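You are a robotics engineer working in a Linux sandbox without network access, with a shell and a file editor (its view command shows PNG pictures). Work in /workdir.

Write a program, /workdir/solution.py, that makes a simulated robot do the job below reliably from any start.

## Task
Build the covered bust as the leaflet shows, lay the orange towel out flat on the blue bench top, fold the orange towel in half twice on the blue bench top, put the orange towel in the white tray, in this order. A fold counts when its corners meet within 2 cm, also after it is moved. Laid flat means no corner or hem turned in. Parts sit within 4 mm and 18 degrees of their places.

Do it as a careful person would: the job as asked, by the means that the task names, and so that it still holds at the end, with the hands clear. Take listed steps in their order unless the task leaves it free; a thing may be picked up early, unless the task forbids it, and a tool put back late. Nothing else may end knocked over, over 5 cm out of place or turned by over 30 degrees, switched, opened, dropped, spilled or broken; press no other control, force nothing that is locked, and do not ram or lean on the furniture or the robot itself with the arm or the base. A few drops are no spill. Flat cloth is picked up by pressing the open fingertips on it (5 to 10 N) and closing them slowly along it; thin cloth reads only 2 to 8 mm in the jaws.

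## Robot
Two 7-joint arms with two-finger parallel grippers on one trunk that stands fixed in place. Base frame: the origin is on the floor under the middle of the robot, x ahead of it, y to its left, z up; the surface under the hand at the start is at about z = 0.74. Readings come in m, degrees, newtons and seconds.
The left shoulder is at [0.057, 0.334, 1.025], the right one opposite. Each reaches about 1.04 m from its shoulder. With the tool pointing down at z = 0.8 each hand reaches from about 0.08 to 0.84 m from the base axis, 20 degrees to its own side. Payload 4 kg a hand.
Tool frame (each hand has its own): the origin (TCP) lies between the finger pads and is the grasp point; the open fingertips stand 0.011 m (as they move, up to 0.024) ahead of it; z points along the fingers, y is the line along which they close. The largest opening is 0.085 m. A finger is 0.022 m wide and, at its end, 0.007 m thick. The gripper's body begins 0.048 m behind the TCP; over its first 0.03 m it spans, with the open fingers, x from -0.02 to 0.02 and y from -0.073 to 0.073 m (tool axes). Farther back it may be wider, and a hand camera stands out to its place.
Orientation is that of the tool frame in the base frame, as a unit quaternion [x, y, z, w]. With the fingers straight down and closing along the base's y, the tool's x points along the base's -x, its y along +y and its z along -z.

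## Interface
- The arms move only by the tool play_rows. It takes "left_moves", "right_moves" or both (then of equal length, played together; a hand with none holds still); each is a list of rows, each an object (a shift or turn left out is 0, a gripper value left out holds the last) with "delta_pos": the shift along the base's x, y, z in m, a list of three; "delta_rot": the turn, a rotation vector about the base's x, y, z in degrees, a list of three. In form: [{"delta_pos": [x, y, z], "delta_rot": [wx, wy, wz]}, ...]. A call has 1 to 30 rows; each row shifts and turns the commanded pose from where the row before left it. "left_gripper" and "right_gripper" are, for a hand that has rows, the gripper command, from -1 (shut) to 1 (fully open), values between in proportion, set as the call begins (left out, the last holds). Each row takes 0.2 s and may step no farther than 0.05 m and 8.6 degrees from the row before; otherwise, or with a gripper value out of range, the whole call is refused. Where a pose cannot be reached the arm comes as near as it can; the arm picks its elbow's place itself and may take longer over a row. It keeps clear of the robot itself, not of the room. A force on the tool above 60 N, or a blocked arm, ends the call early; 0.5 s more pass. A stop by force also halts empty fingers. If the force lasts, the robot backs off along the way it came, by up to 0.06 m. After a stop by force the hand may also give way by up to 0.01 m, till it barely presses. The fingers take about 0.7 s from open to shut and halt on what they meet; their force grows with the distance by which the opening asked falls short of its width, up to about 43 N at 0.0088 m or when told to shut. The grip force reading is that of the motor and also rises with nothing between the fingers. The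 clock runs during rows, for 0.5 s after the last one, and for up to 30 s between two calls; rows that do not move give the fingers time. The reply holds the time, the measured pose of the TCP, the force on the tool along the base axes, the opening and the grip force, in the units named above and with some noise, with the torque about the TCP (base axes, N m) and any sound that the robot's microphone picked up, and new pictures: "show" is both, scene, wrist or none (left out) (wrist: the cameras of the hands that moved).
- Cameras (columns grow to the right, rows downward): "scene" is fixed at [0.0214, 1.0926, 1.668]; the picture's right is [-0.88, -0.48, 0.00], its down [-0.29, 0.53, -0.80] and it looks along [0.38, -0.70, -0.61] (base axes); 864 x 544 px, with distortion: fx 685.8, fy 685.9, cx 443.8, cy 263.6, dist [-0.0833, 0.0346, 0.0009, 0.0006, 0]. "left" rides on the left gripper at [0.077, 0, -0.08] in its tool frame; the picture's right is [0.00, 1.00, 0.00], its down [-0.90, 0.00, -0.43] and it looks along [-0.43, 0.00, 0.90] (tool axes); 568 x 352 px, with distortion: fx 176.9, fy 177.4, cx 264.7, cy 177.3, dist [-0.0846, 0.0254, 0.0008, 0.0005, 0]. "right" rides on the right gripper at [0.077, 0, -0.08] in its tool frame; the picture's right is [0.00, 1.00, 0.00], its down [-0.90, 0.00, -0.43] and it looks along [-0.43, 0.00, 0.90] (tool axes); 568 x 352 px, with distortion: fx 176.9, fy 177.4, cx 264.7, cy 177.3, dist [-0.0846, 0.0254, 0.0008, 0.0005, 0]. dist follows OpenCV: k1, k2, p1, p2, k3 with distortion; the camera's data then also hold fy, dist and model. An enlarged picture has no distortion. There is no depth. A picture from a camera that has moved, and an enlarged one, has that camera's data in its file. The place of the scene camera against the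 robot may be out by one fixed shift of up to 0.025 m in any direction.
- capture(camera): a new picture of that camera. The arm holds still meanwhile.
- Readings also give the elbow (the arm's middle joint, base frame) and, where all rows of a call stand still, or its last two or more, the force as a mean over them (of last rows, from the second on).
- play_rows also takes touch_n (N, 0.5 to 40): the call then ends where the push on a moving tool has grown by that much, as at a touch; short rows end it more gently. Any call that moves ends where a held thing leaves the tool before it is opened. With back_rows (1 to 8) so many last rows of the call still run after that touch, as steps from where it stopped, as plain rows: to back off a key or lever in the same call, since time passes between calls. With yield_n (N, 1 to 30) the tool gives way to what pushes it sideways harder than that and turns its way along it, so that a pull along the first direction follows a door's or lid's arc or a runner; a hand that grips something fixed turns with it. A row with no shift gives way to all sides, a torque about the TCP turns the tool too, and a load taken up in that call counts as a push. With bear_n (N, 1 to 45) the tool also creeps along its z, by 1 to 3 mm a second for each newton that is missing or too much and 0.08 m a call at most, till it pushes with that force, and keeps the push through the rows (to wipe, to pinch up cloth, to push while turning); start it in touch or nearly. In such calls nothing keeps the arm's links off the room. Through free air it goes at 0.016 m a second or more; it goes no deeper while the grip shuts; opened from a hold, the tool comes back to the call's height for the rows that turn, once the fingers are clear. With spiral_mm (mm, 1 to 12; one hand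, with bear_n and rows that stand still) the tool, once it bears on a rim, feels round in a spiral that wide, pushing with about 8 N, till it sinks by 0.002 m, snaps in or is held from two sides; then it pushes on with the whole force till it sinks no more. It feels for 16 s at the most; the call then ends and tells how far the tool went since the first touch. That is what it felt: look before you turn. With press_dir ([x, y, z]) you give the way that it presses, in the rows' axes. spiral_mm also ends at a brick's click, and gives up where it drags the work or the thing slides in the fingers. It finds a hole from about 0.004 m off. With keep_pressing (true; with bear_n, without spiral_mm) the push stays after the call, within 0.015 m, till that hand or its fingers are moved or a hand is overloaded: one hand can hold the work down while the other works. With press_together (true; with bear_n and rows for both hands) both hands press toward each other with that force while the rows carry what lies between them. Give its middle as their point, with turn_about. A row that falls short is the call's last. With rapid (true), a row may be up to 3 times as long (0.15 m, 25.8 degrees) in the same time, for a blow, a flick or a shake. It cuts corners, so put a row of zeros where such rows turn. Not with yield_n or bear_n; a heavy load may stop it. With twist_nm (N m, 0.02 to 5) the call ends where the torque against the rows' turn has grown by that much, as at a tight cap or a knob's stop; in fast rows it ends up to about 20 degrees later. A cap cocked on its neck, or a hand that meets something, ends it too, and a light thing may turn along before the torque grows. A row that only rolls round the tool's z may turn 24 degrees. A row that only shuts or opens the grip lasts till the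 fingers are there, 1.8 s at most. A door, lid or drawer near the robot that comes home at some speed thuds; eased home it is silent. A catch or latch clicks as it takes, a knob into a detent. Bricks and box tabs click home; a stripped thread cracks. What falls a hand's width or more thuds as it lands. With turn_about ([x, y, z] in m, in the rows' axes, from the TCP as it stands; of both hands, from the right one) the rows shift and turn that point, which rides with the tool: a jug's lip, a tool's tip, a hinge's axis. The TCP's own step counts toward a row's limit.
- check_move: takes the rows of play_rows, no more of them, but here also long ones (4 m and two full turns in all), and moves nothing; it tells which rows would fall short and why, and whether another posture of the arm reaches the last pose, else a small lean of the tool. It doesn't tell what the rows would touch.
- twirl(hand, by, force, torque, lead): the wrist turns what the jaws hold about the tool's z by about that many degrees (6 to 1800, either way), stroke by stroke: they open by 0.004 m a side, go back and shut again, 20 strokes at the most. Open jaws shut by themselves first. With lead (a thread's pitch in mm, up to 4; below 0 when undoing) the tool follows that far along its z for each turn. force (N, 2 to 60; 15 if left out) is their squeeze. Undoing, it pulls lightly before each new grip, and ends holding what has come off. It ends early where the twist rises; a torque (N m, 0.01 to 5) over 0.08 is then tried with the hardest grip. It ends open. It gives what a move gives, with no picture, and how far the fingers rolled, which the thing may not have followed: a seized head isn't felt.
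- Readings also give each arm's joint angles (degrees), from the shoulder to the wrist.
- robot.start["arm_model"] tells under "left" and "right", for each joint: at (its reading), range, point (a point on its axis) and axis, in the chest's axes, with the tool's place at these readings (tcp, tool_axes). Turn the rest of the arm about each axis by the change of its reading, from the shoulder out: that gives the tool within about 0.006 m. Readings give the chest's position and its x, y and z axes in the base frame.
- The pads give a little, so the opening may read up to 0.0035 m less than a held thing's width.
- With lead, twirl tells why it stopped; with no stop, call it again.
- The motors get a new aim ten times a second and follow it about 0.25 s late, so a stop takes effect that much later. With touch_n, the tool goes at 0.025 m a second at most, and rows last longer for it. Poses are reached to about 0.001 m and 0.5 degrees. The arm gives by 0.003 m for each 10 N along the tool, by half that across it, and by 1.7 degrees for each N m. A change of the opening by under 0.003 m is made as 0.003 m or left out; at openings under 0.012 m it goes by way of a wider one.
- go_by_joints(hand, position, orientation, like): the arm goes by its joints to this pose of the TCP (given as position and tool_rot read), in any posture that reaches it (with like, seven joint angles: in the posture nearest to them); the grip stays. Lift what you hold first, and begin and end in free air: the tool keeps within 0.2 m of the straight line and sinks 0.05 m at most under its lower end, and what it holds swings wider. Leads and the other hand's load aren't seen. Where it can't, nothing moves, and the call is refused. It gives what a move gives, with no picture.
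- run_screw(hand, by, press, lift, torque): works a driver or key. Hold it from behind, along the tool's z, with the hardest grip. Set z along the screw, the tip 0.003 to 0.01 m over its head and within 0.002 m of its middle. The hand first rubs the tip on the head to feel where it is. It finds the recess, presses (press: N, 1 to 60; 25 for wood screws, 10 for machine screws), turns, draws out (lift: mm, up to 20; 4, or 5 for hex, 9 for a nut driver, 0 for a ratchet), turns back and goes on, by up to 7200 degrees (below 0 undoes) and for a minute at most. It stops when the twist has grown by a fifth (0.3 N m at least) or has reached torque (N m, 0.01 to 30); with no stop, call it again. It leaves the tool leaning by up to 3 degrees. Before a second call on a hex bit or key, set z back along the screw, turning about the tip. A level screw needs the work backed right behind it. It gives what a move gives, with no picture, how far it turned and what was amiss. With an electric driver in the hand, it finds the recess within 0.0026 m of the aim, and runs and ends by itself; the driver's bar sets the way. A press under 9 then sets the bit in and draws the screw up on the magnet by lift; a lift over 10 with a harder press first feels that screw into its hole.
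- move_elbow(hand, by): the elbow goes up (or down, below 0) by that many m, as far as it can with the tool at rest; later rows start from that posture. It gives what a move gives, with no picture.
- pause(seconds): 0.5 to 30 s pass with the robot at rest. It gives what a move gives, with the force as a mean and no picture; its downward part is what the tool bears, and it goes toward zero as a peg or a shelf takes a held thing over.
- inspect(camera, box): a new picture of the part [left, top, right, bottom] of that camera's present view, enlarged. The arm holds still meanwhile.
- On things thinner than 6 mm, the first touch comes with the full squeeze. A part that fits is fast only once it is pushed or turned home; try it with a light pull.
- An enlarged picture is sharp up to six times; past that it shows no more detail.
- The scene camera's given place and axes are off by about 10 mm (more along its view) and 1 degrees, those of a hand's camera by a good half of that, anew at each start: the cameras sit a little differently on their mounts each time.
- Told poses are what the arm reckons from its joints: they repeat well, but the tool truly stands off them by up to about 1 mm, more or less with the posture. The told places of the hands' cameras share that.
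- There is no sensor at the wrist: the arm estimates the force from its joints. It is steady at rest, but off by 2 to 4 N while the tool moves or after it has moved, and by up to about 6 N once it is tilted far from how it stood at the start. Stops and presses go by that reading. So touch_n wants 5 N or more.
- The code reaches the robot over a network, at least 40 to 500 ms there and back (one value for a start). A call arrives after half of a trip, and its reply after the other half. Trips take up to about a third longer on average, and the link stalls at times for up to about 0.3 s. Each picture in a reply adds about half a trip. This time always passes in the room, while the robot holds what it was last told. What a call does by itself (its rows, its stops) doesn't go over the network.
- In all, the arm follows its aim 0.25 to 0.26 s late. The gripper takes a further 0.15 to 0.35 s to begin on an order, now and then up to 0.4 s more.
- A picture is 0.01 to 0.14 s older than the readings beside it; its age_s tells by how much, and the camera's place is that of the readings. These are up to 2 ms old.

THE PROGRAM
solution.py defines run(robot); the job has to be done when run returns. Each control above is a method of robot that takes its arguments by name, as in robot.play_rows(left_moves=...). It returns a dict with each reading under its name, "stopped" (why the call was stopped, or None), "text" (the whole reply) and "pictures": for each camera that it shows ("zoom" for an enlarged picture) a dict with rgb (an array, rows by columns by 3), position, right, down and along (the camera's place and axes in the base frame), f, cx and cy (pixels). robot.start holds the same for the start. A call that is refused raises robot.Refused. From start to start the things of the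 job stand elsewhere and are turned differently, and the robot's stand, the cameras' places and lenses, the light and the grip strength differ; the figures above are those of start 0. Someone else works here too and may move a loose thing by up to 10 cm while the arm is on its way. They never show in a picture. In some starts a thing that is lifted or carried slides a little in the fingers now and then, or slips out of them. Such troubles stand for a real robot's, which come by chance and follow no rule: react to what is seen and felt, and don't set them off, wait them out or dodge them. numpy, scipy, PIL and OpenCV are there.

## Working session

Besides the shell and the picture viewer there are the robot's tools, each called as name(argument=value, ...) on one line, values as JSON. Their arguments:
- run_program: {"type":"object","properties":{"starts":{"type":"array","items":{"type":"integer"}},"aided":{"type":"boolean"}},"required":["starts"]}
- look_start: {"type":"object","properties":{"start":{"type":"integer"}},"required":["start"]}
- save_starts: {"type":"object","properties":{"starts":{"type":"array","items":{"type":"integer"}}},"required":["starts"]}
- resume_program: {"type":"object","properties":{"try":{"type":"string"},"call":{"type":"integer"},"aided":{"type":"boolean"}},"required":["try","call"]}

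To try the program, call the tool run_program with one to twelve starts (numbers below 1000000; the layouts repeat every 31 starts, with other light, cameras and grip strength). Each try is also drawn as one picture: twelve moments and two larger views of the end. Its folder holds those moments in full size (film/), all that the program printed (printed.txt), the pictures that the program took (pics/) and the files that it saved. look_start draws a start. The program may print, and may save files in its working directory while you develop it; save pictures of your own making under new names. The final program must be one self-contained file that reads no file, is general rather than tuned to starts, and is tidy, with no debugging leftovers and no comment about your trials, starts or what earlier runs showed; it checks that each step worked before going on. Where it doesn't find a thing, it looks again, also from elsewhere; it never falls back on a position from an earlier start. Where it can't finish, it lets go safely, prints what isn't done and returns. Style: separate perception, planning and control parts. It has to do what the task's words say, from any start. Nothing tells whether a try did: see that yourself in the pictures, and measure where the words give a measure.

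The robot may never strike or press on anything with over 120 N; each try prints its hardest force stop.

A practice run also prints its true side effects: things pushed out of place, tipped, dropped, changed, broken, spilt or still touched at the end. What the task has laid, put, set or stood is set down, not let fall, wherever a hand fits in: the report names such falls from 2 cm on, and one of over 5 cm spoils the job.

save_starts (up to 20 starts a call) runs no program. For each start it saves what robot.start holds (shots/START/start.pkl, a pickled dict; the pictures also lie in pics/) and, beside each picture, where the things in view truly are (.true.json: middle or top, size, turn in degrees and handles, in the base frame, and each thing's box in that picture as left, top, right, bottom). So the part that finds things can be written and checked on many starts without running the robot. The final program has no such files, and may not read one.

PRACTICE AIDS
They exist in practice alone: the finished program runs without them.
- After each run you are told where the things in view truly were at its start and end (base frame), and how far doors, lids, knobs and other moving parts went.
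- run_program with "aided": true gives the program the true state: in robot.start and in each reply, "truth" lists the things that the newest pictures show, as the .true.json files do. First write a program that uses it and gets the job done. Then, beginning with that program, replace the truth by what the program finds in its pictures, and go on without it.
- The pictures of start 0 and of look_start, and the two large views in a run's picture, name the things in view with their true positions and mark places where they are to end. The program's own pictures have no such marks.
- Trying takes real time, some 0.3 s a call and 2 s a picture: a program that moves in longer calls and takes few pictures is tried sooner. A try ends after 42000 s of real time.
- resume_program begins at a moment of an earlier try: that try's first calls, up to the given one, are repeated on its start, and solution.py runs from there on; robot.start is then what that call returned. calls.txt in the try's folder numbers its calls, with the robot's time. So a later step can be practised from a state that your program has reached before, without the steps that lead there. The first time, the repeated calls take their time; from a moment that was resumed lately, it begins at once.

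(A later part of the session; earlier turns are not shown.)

```bash
cd /workdir && wc -l src/* && cat mk.sh && cat tools/final.py && cat dev/d1.py && cat dev/dbg.py
```

```text
    71 src/00_head.py
   147 src/10_camera.py
   217 src/20_things.py
   114 src/25_bench.py
   184 src/30_cloth.py
   236 src/40_plan.py
   379 src/45_cloth_plan.py
   188 src/50_control.py
    82 src/55_work.py
   248 src/60_bust.py
   328 src/70_towel.py
    26 src/80_run.py
  2220 total
#!/bin/bash
cd /workdir; cat src/*.py > dev/sol.py; cat src/*.py dev/dbg.py > solution.py; for f in "$@"; do cat dev/$f.py >> solution.py; done; python3 -c "import ast;ast.parse(open('solution.py').read())"
"""src -> solution.py with all debug statements stripped"""
import ast,glob
s=''.join(open(f).read() for f in sorted(glob.glob('/workdir/src/*.py')));L=s.split('\n');drop=set()
isdbg=lambda n:isinstance(n,ast.Expr) and isinstance(n.value,ast.Call) and getattr(n.value.func,'id','').startswith('debug')
for n in ast.walk(ast.parse(s)):
    if isdbg(n) or isinstance(n,ast.If) and all(map(isdbg,n.body)) and not n.orelse: drop|=set(range(n.lineno-1,n.end_lineno))
s='\n'.join(l for i,l in enumerate(L) if i not in drop).rstrip()+'\n';ast.parse(s);assert 'debug' not in s and 'TRUTH' not in s
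open('/workdir/solution.py','w').write(s);print(len(s.split('\n')),'lines')

STEPS=22
def run(robot):
    S,A,P=setup(robot);A.go_home();T=Towel(P)
    try: T.fold_and_stow();log('DONE')
    except Trouble as e: log(e)
    A.go_home();log('covered',Bust(P).covered());A.go_home()

import pickle,time
TRUTH={};G={};LOG=open('log.txt','w',buffering=1)
def log(*a): print(*a,file=LOG)
np.set_printoptions(precision=1,suppress=True,linewidth=200)
class Spy:
    """dev wrapper: keeps truth, prints stops"""
    def __init__(s,r):
        s._r=r;s.Refused=r.Refused;s.start=dict(r.start);s.note(r.start);s.n=0;s.last=r.start
        if 'left_position' not in s.start or not {'left','right','scene'}<=set(s.start.get('pictures') or {}):
            pics={h:s.note(r.capture(camera=h))['pictures'][h] for h in('left','right','scene')}
            s.start=dict(r.pause(seconds=0.5));s.start['pictures']=pics;s.n=4
        G['spy']=s
    def note(s,r):
        for t in r.get('truth') or []: TRUTH[t['name']+('_top' if 'top' in t else '')]=t
        if 'left_position' in r: s.last=r
        for n in ('clear dust cover','white tray','bust stand','leaflet'):
            if n in TRUTH and 'watch' in G:
                p=np.array(TRUTH[n]['centre']);q=G['watch'].setdefault(n,p)
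                if np.linalg.norm(p-q)>0.0016: log(f'  MOVED #{s.n} {n} {1000*(p-q)}',*[(1000*np.array(s.last[h+'_position']),np.round(G['arms'].attitude(h))) for h in SIDE]);G['watch'][n]=p
        if 'short' in (r.get('text') or '') and 'left_position' in r: log('  SHORT',[x for x in r['text'].split('\n') if 'short' in x][0][:200])
        if r.get('stopped'): log('  STOP',r['time_s'],r['stopped'].split('; the comm')[0])
        return r
    def __getattr__(s,n):
        f=getattr(s._r,n)
        def call(**k):
            s.n+=1
            if n=='play_rows' and 'cols' in G:
                for h in SIDE:
                    p,R=np.array(s.last[h+'_position']),Rotation.from_quat(s.last[h+'_tool_rot']);B=hand_balls(max(s.last[h+'_width'],(k.get(h+'_gripper',-1)+1)*0.0425));best=(1,)
                    for row in k.get(h+'_moves',[]):
                        p=p+row['delta_pos'];R=Rotation.from_rotvec(row.get('delta_rot',[0,0,0]),degrees=True)*R;w=(p,tool_attitude(R,0));c=clearance(w,B,G['cols'])
                        if c<best[0]: best=(c,w)
                    if best[0]<0.003:
                        import traceback;log(f'  NEAR #{s.n} {h} {1000*best[0]:.0f} at {1000*best[1][0]} {best[1][1]}',[x.name for x in traceback.extract_stack()[-5:-1]])
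            return s.note(f(**k))
        return call
def st(A,h):
    r=A.reading;return f"t={r['time_s']} p={r[h+'_position']} F={r[h+'_force']} w={r[h+'_width']} ff={r[h+'_finger_force']}"
def tw():
    t=TRUTH['orange towel'];c=np.array(t['own_corners']);d=np.linalg.norm(c[:,None]-c,axis=2)*1000;return f"{np.round(1000*(c-[0,0,.74])).astype(int).tolist()} open {t['lies_open']} top {1000*(t['top_z']-.74):.0f}"+(f" SPREAD {d.max():.0f}" if d.max()<80 else f" PAIRS {np.sort(d,1)[:,1].max():.0f}" if np.sort(d,1)[:,1].max()<50 else '')
NAMES={'stand':'bust stand','cover':'clear dust cover','plinth':'walnut plinth','neck':'grey bust neck','head':'grey bust head'}
def debug(msg,thing=None,pose=None,level=0.0):
    r=G['spy'].last;o=f"#{G['spy'].n} t{r['time_s']:.0f} {msg}"
    if thing is not None:
        o+=' '+thing.name
        t=TRUTH.get(NAMES[thing.name])
        if pose is None: o+=' None'
        elif t:
            y=t['yaw']+180;q=np.array(t['centre'][:2])+direction(y)*{'head':-0.0192,'neck':-0.0062}.get(thing.name,0)
            o+=f" true-est {(q-pose[:2])*1000} z {(t['foot_top_z'][0]-0.74-level)*1000:.0f} yaw {wrap(y-pose[2],thing.period or 360) if thing is not COVER else 0:.1f} tilt {t['tilt']}"
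        else: o+=f" {pose*[1000,1000,1]}"
    log(o+f" | w {r['left_width']*1000:.1f} F {r['left_force']} j7 {r['left_joint angles'][6]:.0f}")
_v=[0]
def debug_view(view,cloth):
    _v[0]+=1;pickle.dump((view.picture,view.bench_tone,TRUTH['orange towel'],G['arms'].mount[min(SIDE,key=lambda h:np.linalg.norm(G['arms'].position(h)-view.origin))]),open(f'top{_v[0]:02d}.pkl','wb'))
    q,m=cloth.quadrilateral
    log(f"#{G['spy'].n} t{G['spy'].last['time_s']:.0f} VIEW{_v[0]} {tw()} area {cloth.area/.10275:.2f} whole {cloth.whole} misfit {m*1000:.0f} sides {np.linalg.norm(q-np.roll(q,1,0),axis=1)*1000}")
def setup(robot,bust=True):
    """survey and bust, or the state that an earlier try saved"""
    import os
    S=Spy(robot);A=G['arms']=Arms(S);P=Workplace(A)
    if robot.start['time_s']>1:
        import glob
        for f in sorted(glob.glob('/workdir/runs/*/state.pkl'))[::-1]:
            d=pickle.load(open(f,'rb'))
            if np.linalg.norm(d['poses'][0][:2]-TRUTH['blue bench top_top']['top'][:2]-[-0.055,0.29])<0.004: break
        log('state',f)
        A.mount,A.bench_tone=d['mount'],d['tone'];P.plan=BenchPlan.__new__(BenchPlan);P.plan.__dict__=d['plan'];P.plan.grid=Grid((0.15, -0.95), (1.25, 0.95), 0.005)
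        P.poses=dict(zip(P.poses,d['poses']));P.built=list(Bust.order);G['watch']={};G['cols']=P.obstacles();return S,A,P
    P.survey()
    try: Bust(P).build()
    except Trouble as e: log('BUST FAILED',e);A.set_down()
    pickle.dump(dict(mount=A.mount,tone=A.bench_tone,plan={k:v for k,v in P.plan.__dict__.items() if k not in('views','grid')},poses=list(P.poses.values())),open('state.pkl','wb'))
    G['watch']={};G['cols']=P.obstacles();log(f'#{S.n} BUST DONE');return S,A,P
```

```bash
cd /workdir && cat src/70_towel*
```

```text
# ======================================================================================
# Job: the towel
# ======================================================================================

STEPS = 60


class Towel:
    """Lays the towel out flat, folds it twice and puts it in the tray."""

    def __init__(self, place):
        self.place, self.arms = place, place.arms
        edge = self.view_from_above(np.array([place.plan.rough_front() + 0.04, 0.05]))
        self.site = find_site(place.plan.front_edge(edge), place.obstacles())
        self.near = np.array([self.site.front + 0.22, self.site.middle])
        self.crease_side = None  # once the towel is folded twice: the way from its middle to the second crease
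        self.held_side, self.dragged, self.ironed, self.missed, self.poor_lays = None, set(), set(), [], 0
        debug(f'site {self.site[:2]}')

    def fold_and_stow(self):
        """Look, and make the move that the towel is ready for. Where a fold has gone wrong, it is laid out anew."""
        for _ in range(STEPS):
            cloth = self.see()
            if self.crease_side is not None and cloth.lies_quartered(self.crease_side):
                debug('QUARTERED')
                if self.place.plan.tray_holds(cloth.outline):
                    return
                self.stow(cloth)
            elif not (cloth.lies_flat() and self.fold(cloth)):
                self.spread(cloth)
        raise Trouble("the towel did not come to lie as it should")

    def view_from_above(self, spot, distance=0.45, hand=None):
        """A view straight down on the spot. Unless the hand for it is given, the other one goes out of the way."""
        arms, target, paths = self.arms, at_height(spot, 0), {}
        movers, hand = [hand] if hand else SIDE, hand or ("left" if spot[1] > 0 else "right")
        outward = unit((target - SHOULDER[hand])[:2])
        goals = [viewpoint(target, np.r_[SIDE[hand] * 180, [10, 0] + lean * outward], distance, 10) for lean in range(0, 45, 5)]
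        goal = next((goal for goal in goals if reachable(hand, *goal)), goals[-1])
        for mover in movers:
            position, attitude = arms.waypoint(mover)
            paths[mover] = [leaned_to_reach(mover, np.r_[position[:2], max(position[2], 1.0)], attitude),
                            goal if mover == hand else HOME[mover]]
        arms.follow(paths, opening=FULL_OPENING, rest=1)
        return arms.look(hand, target, 0.48 * distance)

    def see(self):
        """The towel as it lies now."""
        height = 0.002 + 0.005 * (self.crease_side is not None) + 0.004 * self.place.plan.tray_holds(self.near)
        for distance in (0.45, 0.45, 0.55, 0.45):
            view = self.view_from_above(self.near, distance)
            cloth = Cloth(view, self.near, height)
            debug_view(view, cloth)
            if cloth.area > 0.006:
                self.near = (cloth.outline.min(axis=0) + cloth.outline.max(axis=0)) / 2
                if cloth.whole:
                    return cloth
            else:
                self.place.survey(SURVEY[:3])
                if self.place.plan.towel.any():
                    self.near = np.median(self.place.plan.grid.spots(self.place.plan.towel), axis=0)
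        if cloth.area <= 0.006:
            raise Trouble("the towel was not found")
        return cloth

    def holding(self, hands):
        return all(0.0008 < self.arms.width(hand) < 0.02 for hand in hands)

    def come_down(self, cloth, holds):
        """Bring the open fingers to the cloth. False, with the hands still clear, if it has been moved meanwhile."""
        arms, paths = self.arms, approaches(holds)
        hand, (pinch, _) = next(iter(holds.items()))
        arms.make_way(paths)
        if not arms.follow({hand: path[:2] for hand, path in paths.items()}, opening=pinch.opening, rest=1):
            debug('hover short')
            arms.go_home()
            return False
        if not cloth.still_at(arms.look(hand, at_height(pinch.spot, 0), 0.06), pinch.spot):
            debug('towel moved')
            return False
        return arms.follow({hand: path[2:] for hand, path in paths.items()}, step=0.014)

    def take(self, cloth, holds):
        """Pinch the towel. False, with the hands clear again, if they did not catch it."""
        arms, pinches = self.arms, {hand: pinch for hand, (pinch, _) in holds.items()}
        if not self.come_down(cloth, holds):
            return False
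        arms.pinch(pinches)
        debug(f'pinched {[(hand, holds[hand][1][1], round(1000 * arms.width(hand), 1)) for hand in holds]}')
        empty = [pinch.spot for hand, pinch in pinches.items() if arms.width(hand) <= 0.0014]
        if empty:
            self.missed += empty
            arms.unpinch(holds, next(iter(pinches.values())).opening)
        return not empty

    def worth_trying(self, pinch):
        return on_the_bench(pinch, self.site) and all(np.linalg.norm(pinch.spot - spot) > 0.012 for spot in self.missed)

    def take_by_faces(self, slant, thickness):
        """Close the right hand on the overhanging towel. False, with the hand clear again, if it caught too little."""
        arms, path = self.arms, edge_approach(slant)
        if arms.follow({"right": path[:3]}, opening=EDGE_OPENING) and arms.follow({"right": path[3:]}, step=0.012, touch_n=8):
            for height, opening in ((-0.013, 0.043), (-0.006, 0.027), (0, 0.012), (0.002, 0)):
                arms.go("right", *pad_at(slant, height, opening), step=0.008, opening=opening, rest=1 if opening else 3)
            debug(f'by faces {1000 * arms.width("right"):.1f}')
            if arms.width("right") > thickness:
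                return True
            arms.go("right", *path[-1], step=0.008, opening=EDGE_OPENING, rest=3)
        if arms.position("right")[2] < BENCH_Z + 0.1:
            arms.follow({"right": path[-2::-1]}, step=0.02)
        return False

    def slip_out(self, slant, height, opening):
        """Open the right hand a little and draw its lower finger out from under the towel."""
        self.arms.go("right", *pad_at(slant, height, opening), step=0.005, opening=opening, rest=2)
        self.arms.follow({"right": [pad_at(backed_off(slant, back), height + rise, opening)
                                    for back, rise in ((0.025, 0), (0.036, 0.02), (0.04, 0.07))]}, step=0.008)

    def let_go(self, hands, outward=(0, 0), stroke=0.012):
        """Open so that the inner fingers stay, stroke the pinched fold outward as far as there is room, and rise."""
        arms, opening, outward = self.arms, 0.024, np.array(outward)
        starts = {hand: arms.waypoint(hand) for hand in hands}
        stroke = next((length for length in np.arange(stroke, 0, -0.004) if all(
            clearance(shifted(start, length * outward), hand_balls(opening), self.site.columns) > 0.005 for start in starts.values())), 0)
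        arms.follow({hand: [shifted(start, min(opening / 2, stroke) * outward)] for hand, start in starts.items()},
                    step=0.008, opening=opening, rest=2)
        arms.follow({hand: [raised(shifted(start, stroke * outward), by) for by in (0, 0.06)] for hand, start in starts.items()},
                    step=0.009)

    def laid_anew(self, near, held_side=None):
        self.near, self.held_side, self.dragged, self.ironed, self.missed = near, held_side, set(), set(), []

    def trail(self, hand, middle):
        """Hang the towel from the hand and lay it across the bench. The other hand goes out of the way first."""
        arms = self.arms
        paths = {hand: trailing_path(hand, arms.waypoint(hand), middle, self.site)}
        arms.make_way(paths)
        done = arms.follow(paths, step=0.022, turn=6)
        debug(f'trailed {hand} {done} {arms.width(hand)}')
        self.laid_anew(arms.position(hand)[:2] - [0, SIDE[hand] * 0.2 * done])
        self.let_go([hand], (0, SIDE[hand]), STROKE)

    def give_up_hold(self):
        """Lay down whatever the hands still hold."""
        holder = max(SIDE, key=lambda hand: self.holding([hand]))
        debug(f'give up {[self.arms.width(hand) for hand in SIDE]}')
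        if self.holding([holder]):
            self.arms.grip(SIDE.keys() - {holder}, PINCH_OPENING, rest=3)
            self.trail(holder, self.arms.position(holder)[:2])

    def stretch(self):
        """Draw the hands apart until the cloth between them is taut. Returns the span just short of that."""
        arms, step = self.arms, 0.008
        arms.grip(SIDE, 0, rest=3)
        slack = arms.tension()
        while self.holding(SIDE):
            span = np.linalg.norm(arms.position("left") - arms.position("right"))
            if span > 1.04 * TOWEL_LENGTH or arms.tension() - slack > 5:
                debug(f'stretched {span:.3f}')
                return span - step
            arms.follow({hand: [shifted(arms.waypoint(hand), [0, side * step / 2])] for hand, side in SIDE.items()}, rest=2)
        return np.inf

    def lay(self, span, inward, short):
        """Lay the sheet that hangs between the hands, with its long side across the bench."""
        arms, site = self.arms, self.site
        paths, outward, held_side = forward_paths(site, span, arms.yaw), (1, 0), 2
        for sideways, way in sideways_paths(site, span, arms.yaw, inward) if short and span < 0.8 * TOWEL_LENGTH else ():
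            if arms.can_follow(sideways):
                paths, outward, held_side = sideways, (0, way), 2 + way
                break
        arms.follow(paths, step=0.022, turn=6)
        down = all(arms.position(hand)[2] < BENCH_Z + 0.07 and arms.position(hand)[0] > site.front for hand in SIDE)
        debug(f'laid inward {inward} outward {outward} {down}')
        if down:
            self.let_go(SIDE, outward, STROKE)
            self.laid_anew(np.array([site.front + 0.18, site.middle]), held_side)
        return down

    def lay_by_hem(self, cloth, pinches, short):
        """Take the towel at both ends of a hem and lay it. False if the arms cannot do that."""
        arms = self.arms
        for holds, paths in islice(two_hand_holds(pinches, self.site), 20):
            if arms.can_follow({hand: path[::3] + paths[hand] for hand, path in approaches(holds).items()}):
                break
        else:
            return False
        if self.take(cloth, holds):
            span = self.stretch() if arms.follow(paths, step=0.025, turn=6) else np.inf
            pinch, (_, attitude) = holds["left"]
            if not (span < TOWEL_LENGTH and self.lay(span, turned(pinch.inward, arms.yaw["left"] - attitude[0]), short)):
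                self.give_up_hold()
        return True

    def lay_by_corner(self, cloth):
        """Hang the towel from one hand and lay it, so that its corners come to show."""
        pinches = [(worth, pinch) for worth, pinch in lone_pinches(cloth) if self.worth_trying(pinch)]
        for holds in one_hand_holds(pinches, self.site)[:12]:
            if self.arms.can_follow(approaches(holds)):
                if self.take(cloth, holds):
                    self.trail(*holds, cloth.middle)
                return

    def smooth(self, cloth):
        """Drag the open towel so that a hem or corner that lies under it rolls out. False if no such drag is left."""
        side, drags = smoothing_drag(cloth, self.site, self.held_side, self.dragged) or (None, None)
        if side is None or len(self.dragged) >= 3:
            return False
        holds = {hand: (Pinch(start[0][:2], opening=0.012), start) for hand, (start, _) in drags.items()}
        if self.come_down(cloth, holds):
            self.arms.drag({hand: [(shift, 0)] for hand, (_, shift) in drags.items()}, 0.012)
            self.dragged.add(side)
            debug(f'dragged from side {side} {[1000 * shift for _, shift in drags.values()]}')
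        return True

    def iron(self, cloth):
        """Stroke a corner that is turned up outward, with the other hand holding the towel. False if none is left."""
        arms = self.arms
        for corner in np.argsort(-cloth.corner_gaps):
            plan = corner_stroke(cloth, self.site, corner)
            if cloth.corner_gaps[corner] > 0.006 and corner not in self.ironed and plan is not None:
                holder, hold, stroker, path = plan
                if self.come_down(cloth, {hand: (Pinch(start[0][:2], opening=0), start) for hand, start in ((holder, hold), (stroker, path[1]))}):
                    arms.hold_down(holder)
                    arms.follow({stroker: path[1:]}, step=0.012)
                    arms.shift(holder, 0.05 * UP, step=0.02)
                    self.ironed.add(corner)
                    debug(f'ironed {corner} {1000 * cloth.corner_gaps}')
                return True
        return False

    def spread(self, cloth):
        """One move toward a flat towel: tidy it if it lies open, else lay it by a hem whose ends show, or by a corner."""
        remedies = (self.iron, self.smooth) if self.dragged else (self.smooth, self.iron)
        if cloth.lies_open() and any(remedy(cloth) for remedy in remedies):
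            return
        self.poor_lays = 0 if cloth.lies_open() else self.poor_lays + 1
        pairs = [pair for pair in (long_side_pinches if cloth.lies_open() else hem_pinches)(cloth)
                 if pair[0] > 0.15 and all(map(self.worth_trying, pair[1]))]
        pairs.sort(key=lambda pair: 0.5 * (pair[1][0].spot[0] + pair[1][1].spot[0]) - pair[0])
        debug(f'pairs {[(round(float(odds), 2), np.round(1000 * np.r_[p[0].spot, p[1].spot]).astype(int).tolist(), int(s)) for odds, p, s in pairs[:2]]}')
        if self.poor_lays > 3 or self.crease_side is not None or not any(self.lay_by_hem(cloth, *pair[1:]) for pair in pairs):
            self.lay_by_corner(cloth)
            self.poor_lays = 0
        self.crease_side = None

    def fold(self, cloth):
        """One try at both folds. False if the towel lies where the hands cannot make them."""
        arms, site = self.arms, folding_site(self.site, self.place.plan.tray)
        holds, paths = first_fold(cloth, site)
        if not workable({hand: path[2:] for hand, path in approaches(holds).items()}, site):
            debug('fold not workable')
            return False
        debug('FOLD 1')
        if not self.take(cloth, holds):
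            return True
        if not (arms.follow({hand: path[:3] for hand, path in paths.items()}, step=0.02, turn=6, rest=2)
                and arms.follow({hand: path[3:] for hand, path in paths.items()}, step=0.015)):
            self.give_up_hold()
            return True
        self.let_go(["right"], (1, 0))
        self.laid_anew(np.array([site.front + 0.05, site.middle - 0.02]))
        if not self.fold_over(site):
            arms.go("right", *HOME["right"])
            arms.shift("left", [0.06, 0, 0], step=0.015)
            self.let_go(["left"], (1, 0))
        return True

    def fold_over(self, site):
        """Turn the left half of the halved towel, whose crease the left hand still holds. False if that is not begun."""
        arms = self.arms
        for _ in range(4):
            view = self.view_from_above(self.near, 0.42, "right")
            strip = Cloth(view, self.near, 0.003)
            debug_view(view, strip)
            if not (self.holding(["left"]) and strip.lies_halved()):
                return False
            start, end, paths = second_fold(strip, arms.waypoint("left"), site)
            excess = site.front - OVERHANG - strip.nearest_x(start.spot[1])
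            debug(f'HALVED excess {1000 * excess:.0f} {1000 * strip.tips[:2].ravel()}')
            if abs(excess) > 0.006:
                arms.shift("left", [excess, 0, 0], step=0.01)
            elif self.take_by_faces(start, TWO_LAYERS):
                debug('FOLD 2')
                if not arms.follow(paths, step=0.015, turn=6):
                    arms.follow({hand: path[-1:] for hand, path in paths.items()}, step=0.015, turn=6)
                debug(f'flipped {tw()}')
                self.let_go(["left"], strip.box.axes[0])
                debug(f'left off {tw()}')
                arms.follow({"left": [raised(arms.waypoint("left"), 0.1), (HOME["left"][0], [arms.yaw["left"]])]})
                self.slip_out(end, 0.013, 0.012)
                self.near, self.crease_side = end.spot + [0.06, 0.07], strip.box.axes[1]
                return True
        return False

    def stow(self, packet):
        """One move toward the tray: slide the folded towel to overhang the bench's edge, or take it from there."""
        arms, site = self.arms, folding_site(self.site, self.place.plan.tray)
        slide = slide_to_edge(packet, self.crease_side, site)
        if slide is not None:
            press, legs = slide
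            debug(f'SLIDE {legs}')
            if self.come_down(packet, {"right": (Pinch(press[0][:2], opening=0.075), press)}):
                arms.drag({"right": legs}, 0.075)
                self.near, self.crease_side = arms.position("right")[:2], direction(180)
            return
        self.find_tray()
        tray = self.place.plan.tray
        start, path = stowing(packet, tray, site)
        debug('STOW')
        if self.take_by_faces(start, FOUR_LAYERS):
            if arms.follow({"right": path}, step=0.015, turn=6):
                self.let_go(["right"], -direction(tray[2]), STROKE)
            else:
                arms.set_down()
            self.near = tray[:2]
            arms.go_home()

    def find_tray(self):
        plan = self.place.plan
        if plan.tray is None or not plan.find_tray([self.view_from_above(plan.tray[:2])], 0.03):
            debug('tray not seen')
            self.place.survey()
        if self.place.plan.tray is None:
            raise Trouble("the tray was not found")
        debug(f'tray {self.place.plan.tray * [1000, 1000, 1]} {TRUTH["white tray"]["centre"]}')
        self.site = self.site._replace(columns=self.place.obstacles())
```

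```bash
cd /workdir && cat src/45_cloth_plan.py
```

```text
# ======================================================================================
# Planning: pinches of the towel and the paths that lay it
# ======================================================================================

PINCH_OPENING = 0.038
PINCH_DEPTH = 0.035
PINCH_INSET = 0.013
HEM_MARGIN = 0.05
STROKE = 0.045
SHUT_FINGERTIP = 0.0238
# spot: where the fingers meet; inward: from the edge into the cloth, where only the outer finger is to move, else zero
Pinch = namedtuple("Pinch", "spot inward opening press", defaults=(np.zeros(2), PINCH_OPENING, 7))
# front: the x of the bench's front edge; middle: the y about which the towel is laid; columns: what stands round it
Site = namedtuple("Site", "front middle columns")


def find_site(front, columns):
    """The strip of the bench, from its front edge on, that has room for the open towel and suits both arms best."""
    beside = columns[columns[:, 0] - columns[:, 2] < front + TOWEL_WIDTH + 0.02]
    middles = np.arange(-0.3, 0.2, 0.005)
    gaps = np.abs(middles[:, None] - beside[:, 1]) - beside[:, 2] - TOWEL_LENGTH / 2 - 0.2 * (beside[:, 3] - BENCH_Z)
    middle = middles[np.argmax(np.minimum(gaps.min(axis=1, initial=1.0), 0.04) - 0.1 * np.abs(middles))]
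    return Site(front, middle, columns)


def fingertips_at(spot, attitude, height=0.0):
    """The waypoint that puts the lowest edge of the fingertips at that spot and height."""
    along = tool_rotation(attitude).apply(UP)
    return at_height(spot, height + 0.011 * np.linalg.norm(along[:2])) - along * SHUT_FINGERTIP, attitude


def raised(waypoint, by):
    return waypoint[0] + by * UP, waypoint[1]


def shifted(waypoint, by):
    return waypoint[0] + np.r_[by, 0], waypoint[1]


def hand_over(hand, spot, height, yaw, site, lean=(0.0, 0.0)):
    """The waypoint with the fingertips there, leaned further if a tall neighbour or the arm's length asks for it."""
    azimuth = heading(spot - SHOULDER[hand][:2])
    yaw = azimuth + SIDE[hand] * np.clip(SIDE[hand] * (yaw - azimuth), 20, 305)
    tall = site.columns[site.columns[:, 3] > BENCH_Z + 0.1]
    toward = min(tall[:, :2] - spot, key=np.linalg.norm, default=np.zeros(2))
    for extra in range(0, 30, 5):
        waypoint = fingertips_at(spot, np.r_[yaw, lean + extra * unit(toward)], height)
        if clearance(waypoint, hand_balls(PINCH_OPENING), tall) > 0.018:
            break
    return fingertips_at(spot, leaned_to_reach(hand, *waypoint)[1], height)


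def workable(paths, site, opening=PINCH_OPENING, gap=0.004):
    """Whether all waypoints of the paths {hand: waypoints} are within reach and clear of the things round the site."""
    return all(reachable(hand, *waypoint) and clearance(waypoint, hand_balls(opening), site.columns) > gap
               for hand, path in paths.items() for waypoint in path)


def open_fingers(pinch, waypoint):
    """Where the hand comes down for the pinch that ends at the waypoint."""
    return shifted(waypoint, -pinch.inward * pinch.opening / 2)


def approaches(holds):
    """Paths from high above down to where the open fingers are about to touch; holds are {hand: (pinch, waypoint)}."""
    return {hand: [leaned_to_reach(hand, *raised(open_fingers(*hold), by)) for by in (0.24, 0.11, 0.04, 0.007)]
            for hand, hold in holds.items()}


def pinch_waypoints(hand, pinch, site):
    """The ways (cost, waypoint) in which the hand can make the pinch with both fingertips level."""
    for turn, pitch in product((90, -90), range(-40, 41, 8)):
        yaw = heading(pinch.inward) + turn
        waypoint = fingertips_at(pinch.spot, unwound(hand, at_height(pinch.spot, 0), np.r_[yaw, pitch * direction(yaw)]))
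        start = open_fingers(pinch, waypoint)
        if workable({hand: [start, raised(start, 0.05), raised(waypoint, 0.002)]}, site):
            yield abs(pitch) / 8, waypoint


def corner_pinch(corner, hem=None):
    """A pinch across the corner's tip, or else square to that one of its hems."""
    if hem is None:
        inward = unit(corner.hems.sum(axis=0))
        return Pinch(corner.tip + (PINCH_DEPTH + 0.008) * inward, inward)
    along, other = corner.hems[hem], corner.hems[1 - hem]
    inward = unit(other - (other @ along) * along)
    return Pinch(corner.tip + PINCH_INSET * along + PINCH_DEPTH * other, inward)


def on_the_bench(pinch, site):
    return min(pinch.spot[0], pinch.spot[0] - pinch.opening * pinch.inward[0]) > site.front + 0.007


def hem_pinches(cloth):
    """Pairs of pinches (worth, pinches, short) on what may be one hem: at both its corners, or at one and farther along."""
    for one, two in combinations(cloth.corners, 2):
        length, line = np.linalg.norm(two.tip - one.tip), unit(two.tip - one.tip)
        hems = np.argmax(one.hems @ line), np.argmin(two.hems @ line)
        askew = np.degrees(np.arccos(np.clip([one.hems[hems[0]] @ line, -two.hems[hems[1]] @ line], -1, 1)))
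        short = hems[0] == one.striped, hems[1] == two.striped
        full = TOWEL_WIDTH if short[0] else TOWEL_LENGTH
        worth = (np.sqrt(one.score * two.score) * np.exp(-(askew @ askew) / 50 ** 2)
                 * np.interp(length / full, [0.5, 0.7, 0.9, 1.04, 1.1], [0, 0.6, 1, 1, 0])
                 * (0.1 if short[0] != short[1] else 0.7 if short[0] else 1) * (1 if hems[0] != hems[1] else 0.5))
        yield worth, [corner_pinch(one, hems[0]), corner_pinch(two, hems[1])], any(short)
    for corner, hem in product(cloth.corners, (0, 1)):
        points = cloth.hem_from(corner, hem)
        length = np.linalg.norm(points[-1] - corner.tip)
        if length > 0.14:
            first = corner_pinch(corner, hem)
            inward = turned(unit(points[-1] - points[-6]), 90)
            inward *= np.sign(inward @ first.inward)
            worth = corner.score * np.interp(length, [0.14, 0.25], [0.28, 0.38])
            yield worth, [first, Pinch(points[-3] + PINCH_DEPTH * inward, inward)], hem == corner.striped


def long_side_pinches(cloth):
    """Pairs of pinches (worth, pinches, short) at the ends of the near and the far side of a towel that lies open."""
    for side, inward in ((0, cloth.box.axes[0]), (2, -cloth.box.axes[0])):
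        gaps, points = cloth.shortfall(side), np.linspace(*cloth.box.corners[side:side + 2], 25)
        ends = np.argmin(gaps[:3] + [0, 0.007, 0.014]), 24 - np.argmin(gaps[:-4:-1] + [0, 0.007, 0.014])
        along = unit(points[-1] - points[0])
        tips = [cloth.outline[np.linalg.norm(cloth.outline - points[end], axis=1).argmin()] for end in ends]
        yield (1 - 8 * (gaps[0] + gaps[-1]),
               [Pinch(tip + way * PINCH_INSET * along + PINCH_DEPTH * inward, inward) for tip, way in zip(tips, (1, -1))], False)


def gap_between(waypoints):
    """The least gap between the two hands."""
    balls = hand_balls(PINCH_OPENING)
    left, right = (position + tool_rotation(attitude).apply(balls[:, :3]) for position, attitude in waypoints)
    return (np.linalg.norm(left[:, None] - right, axis=2) - balls[:, 3] - balls[:, 3:]).min()


def hoisting_paths(holds, site):
    """Paths that take two pinches up and side by side, with the pads facing the robot."""
    left, right = (holds[hand][0].spot for hand in SIDE)
    span, swing = np.linalg.norm(left - right), wrap(90 - heading(left - right))
    start, end = (left + right) / 2, np.array([site.front + 0.1, site.middle])
    paths = {hand: [] for hand in SIDE}
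    for (hand, side), share in product(SIDE.items(), np.linspace(0, 1, 5)):
        pinch, (_, attitude) = holds[hand]
        turn = swing + wrap(-heading(pinch.inward) - swing, 180)
        spot = start + share * (end - start) + side * span / 2 * direction(90 - (1 - share) * swing)
        paths[hand].append(hand_over(hand, spot, 0.08 + 0.24 * share, attitude[0] + share * turn, site, (1 - share) * attitude[1:]))
    return paths


def two_hand_holds(pinches, site):
    """Holds of two pinches and the hoisting paths on from them, the handiest first."""
    options = []
    for order in (pinches, pinches[::-1]):
        crossing = abs(wrap(heading(order[0].spot - order[1].spot) - 90))
        for ways in product(*(pinch_waypoints(hand, pinch, site) for hand, pinch in zip(SIDE, order))):
            gap = gap_between([waypoint for _, waypoint in ways])
            if crossing < 115 and gap > 0.012:
                holds = {hand: (pinch, waypoint) for hand, pinch, (_, waypoint) in zip(SIDE, order, ways)}
                options.append((sum(cost for cost, _ in ways) + crossing / 30 - 50 * min(gap, 0.06), holds))
    for _, holds in sorted(options, key=lambda option: option[0]):
        paths = hoisting_paths(holds, site)
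        if workable(paths, site) and min(map(gap_between, zip(*paths.values()))) > 0.012:
            yield holds, paths


def paths_across_front(site, span, yaws, course, skew=0.0):
    """Paths of the two hands side by side through a course of (distance from the front edge, height)."""
    return {hand: [hand_over(hand, [site.front + ahead, site.middle] + side * span / 2 * direction(90 + skew),
                             height, yaws[hand] + skew, site) for ahead, height in course] for hand, side in SIDE.items()}


def forward_paths(site, span, yaws):
    """Paths that lay a hanging sheet by drawing it up over the bench's front edge."""
    beyond = site.columns[np.abs(site.columns[:, 1] - site.middle) < span / 2 + 0.02]
    end = min(HEM_MARGIN + TOWEL_WIDTH - PINCH_DEPTH, beyond[:, 0].min(initial=2.0) - site.front - 0.04)
    course = [(-0.045, 0.28), (-0.045, 0.09), (0.035, 0.04), (0.14, 0.03), (end - 0.03, 0.02), (end, 0.005)]
    return paths_across_front(site, span, yaws, course)


def sideways_paths(site, span, yaws, inward):
    """Paths (and their way along y) that swing a hanging sheet round and lay it across the bench, the best first."""
    x = site.front + HEM_MARGIN + PINCH_INSET + max(span, 0.2) / 2
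    course = [(0.5, -0.08, 0.37), (0.9, -0.17, 0.37), (1, -0.18, 0.33), (1, -0.11, 0.27), (1, 0, 0.16), (1, 0.12, 0.03), (1, 0.165, 0.005)]
    options = sorted(product((90, -90, 65, -65), (1, -1), (15, 30, 40)),
                     key=lambda option: option[2] - abs(option[0]) + option[1] * (20 * turned(inward, option[0])[1] - 3))
    for swing, way, lean in options:
        paths = {hand: [hand_over(hand, [x, site.middle + way * ahead] + side * span / 2 * direction(90 + share * swing),
                                  height, yaws[hand] + share * swing, site, (0, -side * share * lean))
                        for share, ahead, height in course] for hand, side in SIDE.items()}
        if workable(paths, site):
            yield paths, way


def trailing_path(hand, start, middle, site):
    """The path that hangs the towel from one pinch and then lays it across the bench toward the hand's own side."""
    yaw, x = SIDE[hand] * 180, site.front + 0.14
    end = site.middle + (0.27 if hand == "left" else -0.16)
    above = [(middle + start[0][:2]) / 2, (middle + [x, site.middle]) / 2]
    return [raised(start, 0.06), hand_over(hand, above[0], 0.22, (2 * start[1][0] + yaw) / 3, site),
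            hand_over(hand, above[1], 0.4, (start[1][0] + 2 * yaw) / 3, site),
            *(hand_over(hand, np.array([x, end - SIDE[hand] * back]), height, yaw, site)
              for back, height in ((0.43, 0.45), (0.42, 0.4), (0.35, 0.32), (0.2, 0.16), (0.07, 0.03), (0, 0.005)))]


def lone_pinches(cloth):
    """Pinches (worth, pinch) by which to hang the towel from one hand; those at its own corners are worth most."""
    for corner in cloth.corners:
        yield corner.score, corner_pinch(corner)
    for point in cloth.outline[::40]:
        inward = unit(cloth.middle - point)
        yield np.linalg.norm(cloth.middle - point) - 0.3, Pinch(point + PINCH_DEPTH * inward, inward)


def one_hand_holds(pinches, site):
    """Holds of one hand for those pinches, the best first."""
    options = []
    for (worth, pinch), hand in product(pinches, SIDE):
        for cost, waypoint in pinch_waypoints(hand, pinch, site):
            trails = SIDE[hand] * turned(pinch.inward, SIDE[hand] * 180 - waypoint[1][0])[1] < 0
            options.append((cost - 10 * worth - 2 * trails, {hand: (pinch, waypoint)}))
    return [holds for _, holds in sorted(options, key=lambda option: option[0])]


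def corner_stroke(cloth, site, corner):
    """The hold (hand, waypoint) of one hand on the open towel, and the other's path that strokes that corner outward."""
    stroker, holder = ("left", "right") if corner in (0, 3) else ("right", "left")
    tip = cloth.box.corners[corner]
    way = unit(tip - cloth.middle)
    yaw = SIDE[stroker] * 90 + wrap(heading(way), 180)
    start = min(-0.06, -0.035 - 2 * cloth.corner_gaps[corner])
    for end in np.arange(0.008, -0.025, -0.004):
        course = [(start - 0.02, 0.03), (start - 0.015, 0.012), (start, 0.0045), (end, 0.0045), (end, 0.05)]
        path = [hand_over(stroker, tip + ahead * way, height, yaw, site) for ahead, height in course]
        if workable({stroker: path}, site, 0.0):
            return holder, hand_over(holder, cloth.middle - 0.09 * way, 0, SIDE[holder] * 90, site), stroker, path
    return None


def smoothing_drag(cloth, site, suspect, tried):
    """A drag of the open towel away from its worst side, which unrolls what is turned under there; or None.

    Returns that side and, for each hand, the waypoint at which it presses and its shift. The suspect side goes first.
    """
    corners, axes, sides = cloth.box
    lacking = np.maximum([TOWEL_WIDTH, TOWEL_LENGTH] - sides, 0)
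    missing = {side: cloth.shortfall(side).max() + lacking[side % 2] for side in {0, 1, 2, 3} - tried}
    for side in sorted(missing, key=lambda side: 0.003 * (side % 2) - 0.008 * (side == suspect) - missing[side]):
        way, leading = axes[side % 2] * (1 if side < 2 else -1), corners[[side - 2, side - 1]]
        aims = dict(zip(SIDE, leading[np.argsort(-leading[:, 1])]))
        if side % 2:
            aims = {"left" if way[1] > 0 else "right": leading.mean(axis=0)}
        for length in np.arange(np.clip(2 * missing[side], 0.035, 0.07), 0.02, -0.01) if missing[side] > 0.008 else ():
            drags = {}
            for hand, aim in aims.items():
                aim = aim + [max(site.front + 0.017 - aim[0] - length * way[0], 0), 0]
                waypoint = hand_over(hand, cloth.nearest_inside(aim, 0.014), 0, SIDE[hand] * 90, site)
                drags[hand] = waypoint, length * way + 0.004 * SIDE[hand] * axes[1]
            if workable({hand: [start, shifted(start, by)] for hand, (start, by) in drags.items()}, site, 0.012, 0.008):
                return side, drags
    return None


# ======================================================================================
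# Planning: the folds and the way into the tray
# ======================================================================================
# Several layers are taken together by their faces, with a nearly level hand, where they overhang the bench's edge.

OVERHANG = 0.024  # more than this droops
EDGE_OPENING = 0.06
LEVEL_Y = -0.063  # where the right hand can point straight ahead, with its wrist between the shoulder and the mast
TWO_LAYERS, FOUR_LAYERS = 0.0019, 0.0036  # the least that they read in the jaws
# spot: of the fingertips; bearing: where the fingers point; roll: of the hand about that; lean: from the vertical
Slant = namedtuple("Slant", "spot bearing roll lean")


def pad_at(slant, height, opening=0.0):
    """The right hand's waypoint that has the tip of its lower finger at that height.

    The hand is steeper where its wrist would come near the mast or the shoulder, and pitched forward where the arm is too short.
    """
    reach = np.interp(opening, [0, 0.02, 0.04, 0.06, 0.085], [SHUT_FINGERTIP, 0.0232, 0.0215, 0.018, 0.011])
    lean, pitch = slant.lean, 0
    for _ in range(40):
        attitude = np.r_[slant.bearing + slant.roll, lean * direction(slant.bearing) + [pitch, 0]]
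        _, across, along = tool_rotation(attitude).as_matrix().T
        position = at_height(slant.spot, height) - reach * along + np.sign(across[2]) * across * opening / 2
        wrist = shoulder_to_wrist("right", position, attitude)
        lean -= np.linalg.norm((SHOULDER["right"] + wrist)[:2] - MAST) < 0.105 or np.linalg.norm(wrist) < 0.262
        pitch += np.linalg.norm(wrist) > 0.7
    return position, attitude


def backed_off(slant, by):
    return slant._replace(spot=slant.spot - by * direction(slant.bearing))


def edge_approach(slant):
    """The open right hand's path from above, down in front of the overhanging cloth and in under it."""
    upright = at_height([slant.spot[0] + 0.04, -0.12], 0.25), np.array([-90.0, 0, 0])
    return [upright] + [pad_at(slant._replace(spot=slant.spot - [back, 0]), height, EDGE_OPENING)
                        for back, height in ((0.02, 0.14), (0.035, 0.012), (0.018, -0.022), (0.002, -0.022))]


def folding_site(site, tray):
    """The site moved left, to where the level right hand is clear of its own shoulder and of the tray."""
    return site._replace(middle=max(0.04, -1.0 if tray is None else tray[1] + 0.35))


def first_fold(cloth, site):
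    """The holds at the ends of the towel's middle line, and the paths that hang both halves and draw them onto the bench.

    They end askew, with only the near left corner beyond the bench's edge.
    """
    corners, _ = cloth.quadrilateral
    ends = {"left": corners[[0, 3]].mean(axis=0), "right": corners[[1, 2]].mean(axis=0)}
    along, inset, skew = unit(ends["left"] - ends["right"]), 0.017, 7
    span, yaws = np.linalg.norm(ends["left"] - ends["right"]) - 2 * inset, {hand: 90 * side for hand, side in SIDE.items()}
    hang = paths_across_front(site, span, yaws, [(-0.045, 0.16), (-0.045, 0.05), (0.02, 0.025)])
    lay = paths_across_front(site, span, yaws, [(0.116 - OVERHANG, 0.02), (0.141 - OVERHANG, 0.008)], skew)
    holds, paths = {}, {}
    for hand, side in SIDE.items():
        spot = ends[hand] - side * inset * along + 0.002 * turned(along, 90)  # the upper half lies inside the bend
        holds[hand] = Pinch(spot, opening=0.04), hand_over(hand, spot, 0, heading(along) - 90 + yaws[hand], site)
        paths[hand] = [raised(holds[hand][1], 0.16), *hang[hand], *lay[hand]]
    return holds, paths


def second_fold(strip, held, site):
    """The right hand's slants at the start and end of the turn of the strip's left half, and both hands' paths.

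    The left hand is at the held waypoint, on the first crease; the right takes the open corner. Each turns half round.
    """
    left_end, right_end = strip.tips[:2]
    along = unit(left_end - right_end)
    ahead = turned(along, -90)

    def mirrored(spot):
        return spot - (2 * spot - left_end - right_end) @ along * along

    start = Slant(np.array([site.front - 0.013, left_end[1] - 0.018]), 30, 90, 72)
    end = Slant(mirrored(start.spot) - 0.004 * along + 0.002 * ahead, 2 * heading(ahead) - start.bearing, -90, 75)
    crease = held[0][:2] + SHUT_FINGERTIP * tool_rotation(held[1]).apply(UP)[:2]
    paths = {hand: [] for hand in SIDE}
    # share of the way, share of the turn, height, and how far the left hand leans toward its camera
    for share, turn, height, pitch in ((0.08, 0.12, 0.031, 5), (0.25, 0.32, 0.074, 15), (0.45, 0.5, 0.09, 23), (0.6, 0.65, 0.068, 25),
                                       (0.75, 0.79, 0.045, 25), (0.92, 0.95, 0.02, 14), (1, 1, 0.01, 8)):
        slant = Slant(*(first + share * (last - first) for first, last in zip(start, end)))
        paths["right"].append(pad_at(slant._replace(roll=90 - 180 * turn), height + 0.003))
        spot = crease + share * (mirrored(crease) - crease) - (0.002 * share + 0.005 * np.sin(np.pi * share)) * ahead
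        yaw = held[1][0] + 178 * turn
        paths["left"].append(hand_over("left", spot, height + 0.006, yaw, site, pitch * direction(yaw)))
    return start, end, paths


def slide_to_edge(packet, crease_side, site):
    """The right hand's press on the folded towel, and the legs (shift, turn) that make its second crease overhang.

    None if it does so already. The towel is turned well inside the bench's edge.
    """
    middle, turn = packet.box.corners.mean(axis=0), wrap(180 - heading(packet.axis_near(crease_side)))
    goal = np.array([site.front - OVERHANG - 0.004 + TOWEL_LENGTH / 4, LEVEL_Y])
    if 0.02 < site.front - packet.nearest_x(middle[1]) < 0.04 and abs(middle[1] - LEVEL_Y) < 0.015 and abs(turn) < 10:
        return None
    inside = np.array([site.front + 0.13, LEVEL_Y])
    legs = [(inside - middle, turn), (goal - inside, 0)] if abs(turn) > 20 else [(goal - middle, turn)]
    return hand_over("right", middle, -0.002, -90 - turn, site), legs


def stowing(packet, tray, site):
    """The right hand's slant where it takes the folded towel by its crease, and its path from there into the tray.

    The towel is hung up, and drawn in over the tray's far rim.
    """
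    start = Slant(np.array([site.front - 0.011, packet.tips[:2, 1].mean()]), heading(packet.box.axes[0]), -90, 72)
    end = Slant(tray[:2] - 0.06 * direction(tray[2]), tray[2], -90, 15)
    rise = [pad_at(start._replace(spot=start.spot + [ahead, 0], lean=lean), height)
            for ahead, lean, height in ((0.008, 55, 0.06), (0.06, 30, 0.14), (0.13, 15, 0.225))]
    lay = [pad_at(backed_off(end, -ahead), height) for ahead, height in
           ((0.24, 0.225), (0.24, 0.182), (0.16, 0.165), (0.095, 0.1), (0.028, 0.036), (0, 0.011))]
    return start, rise + lay
```

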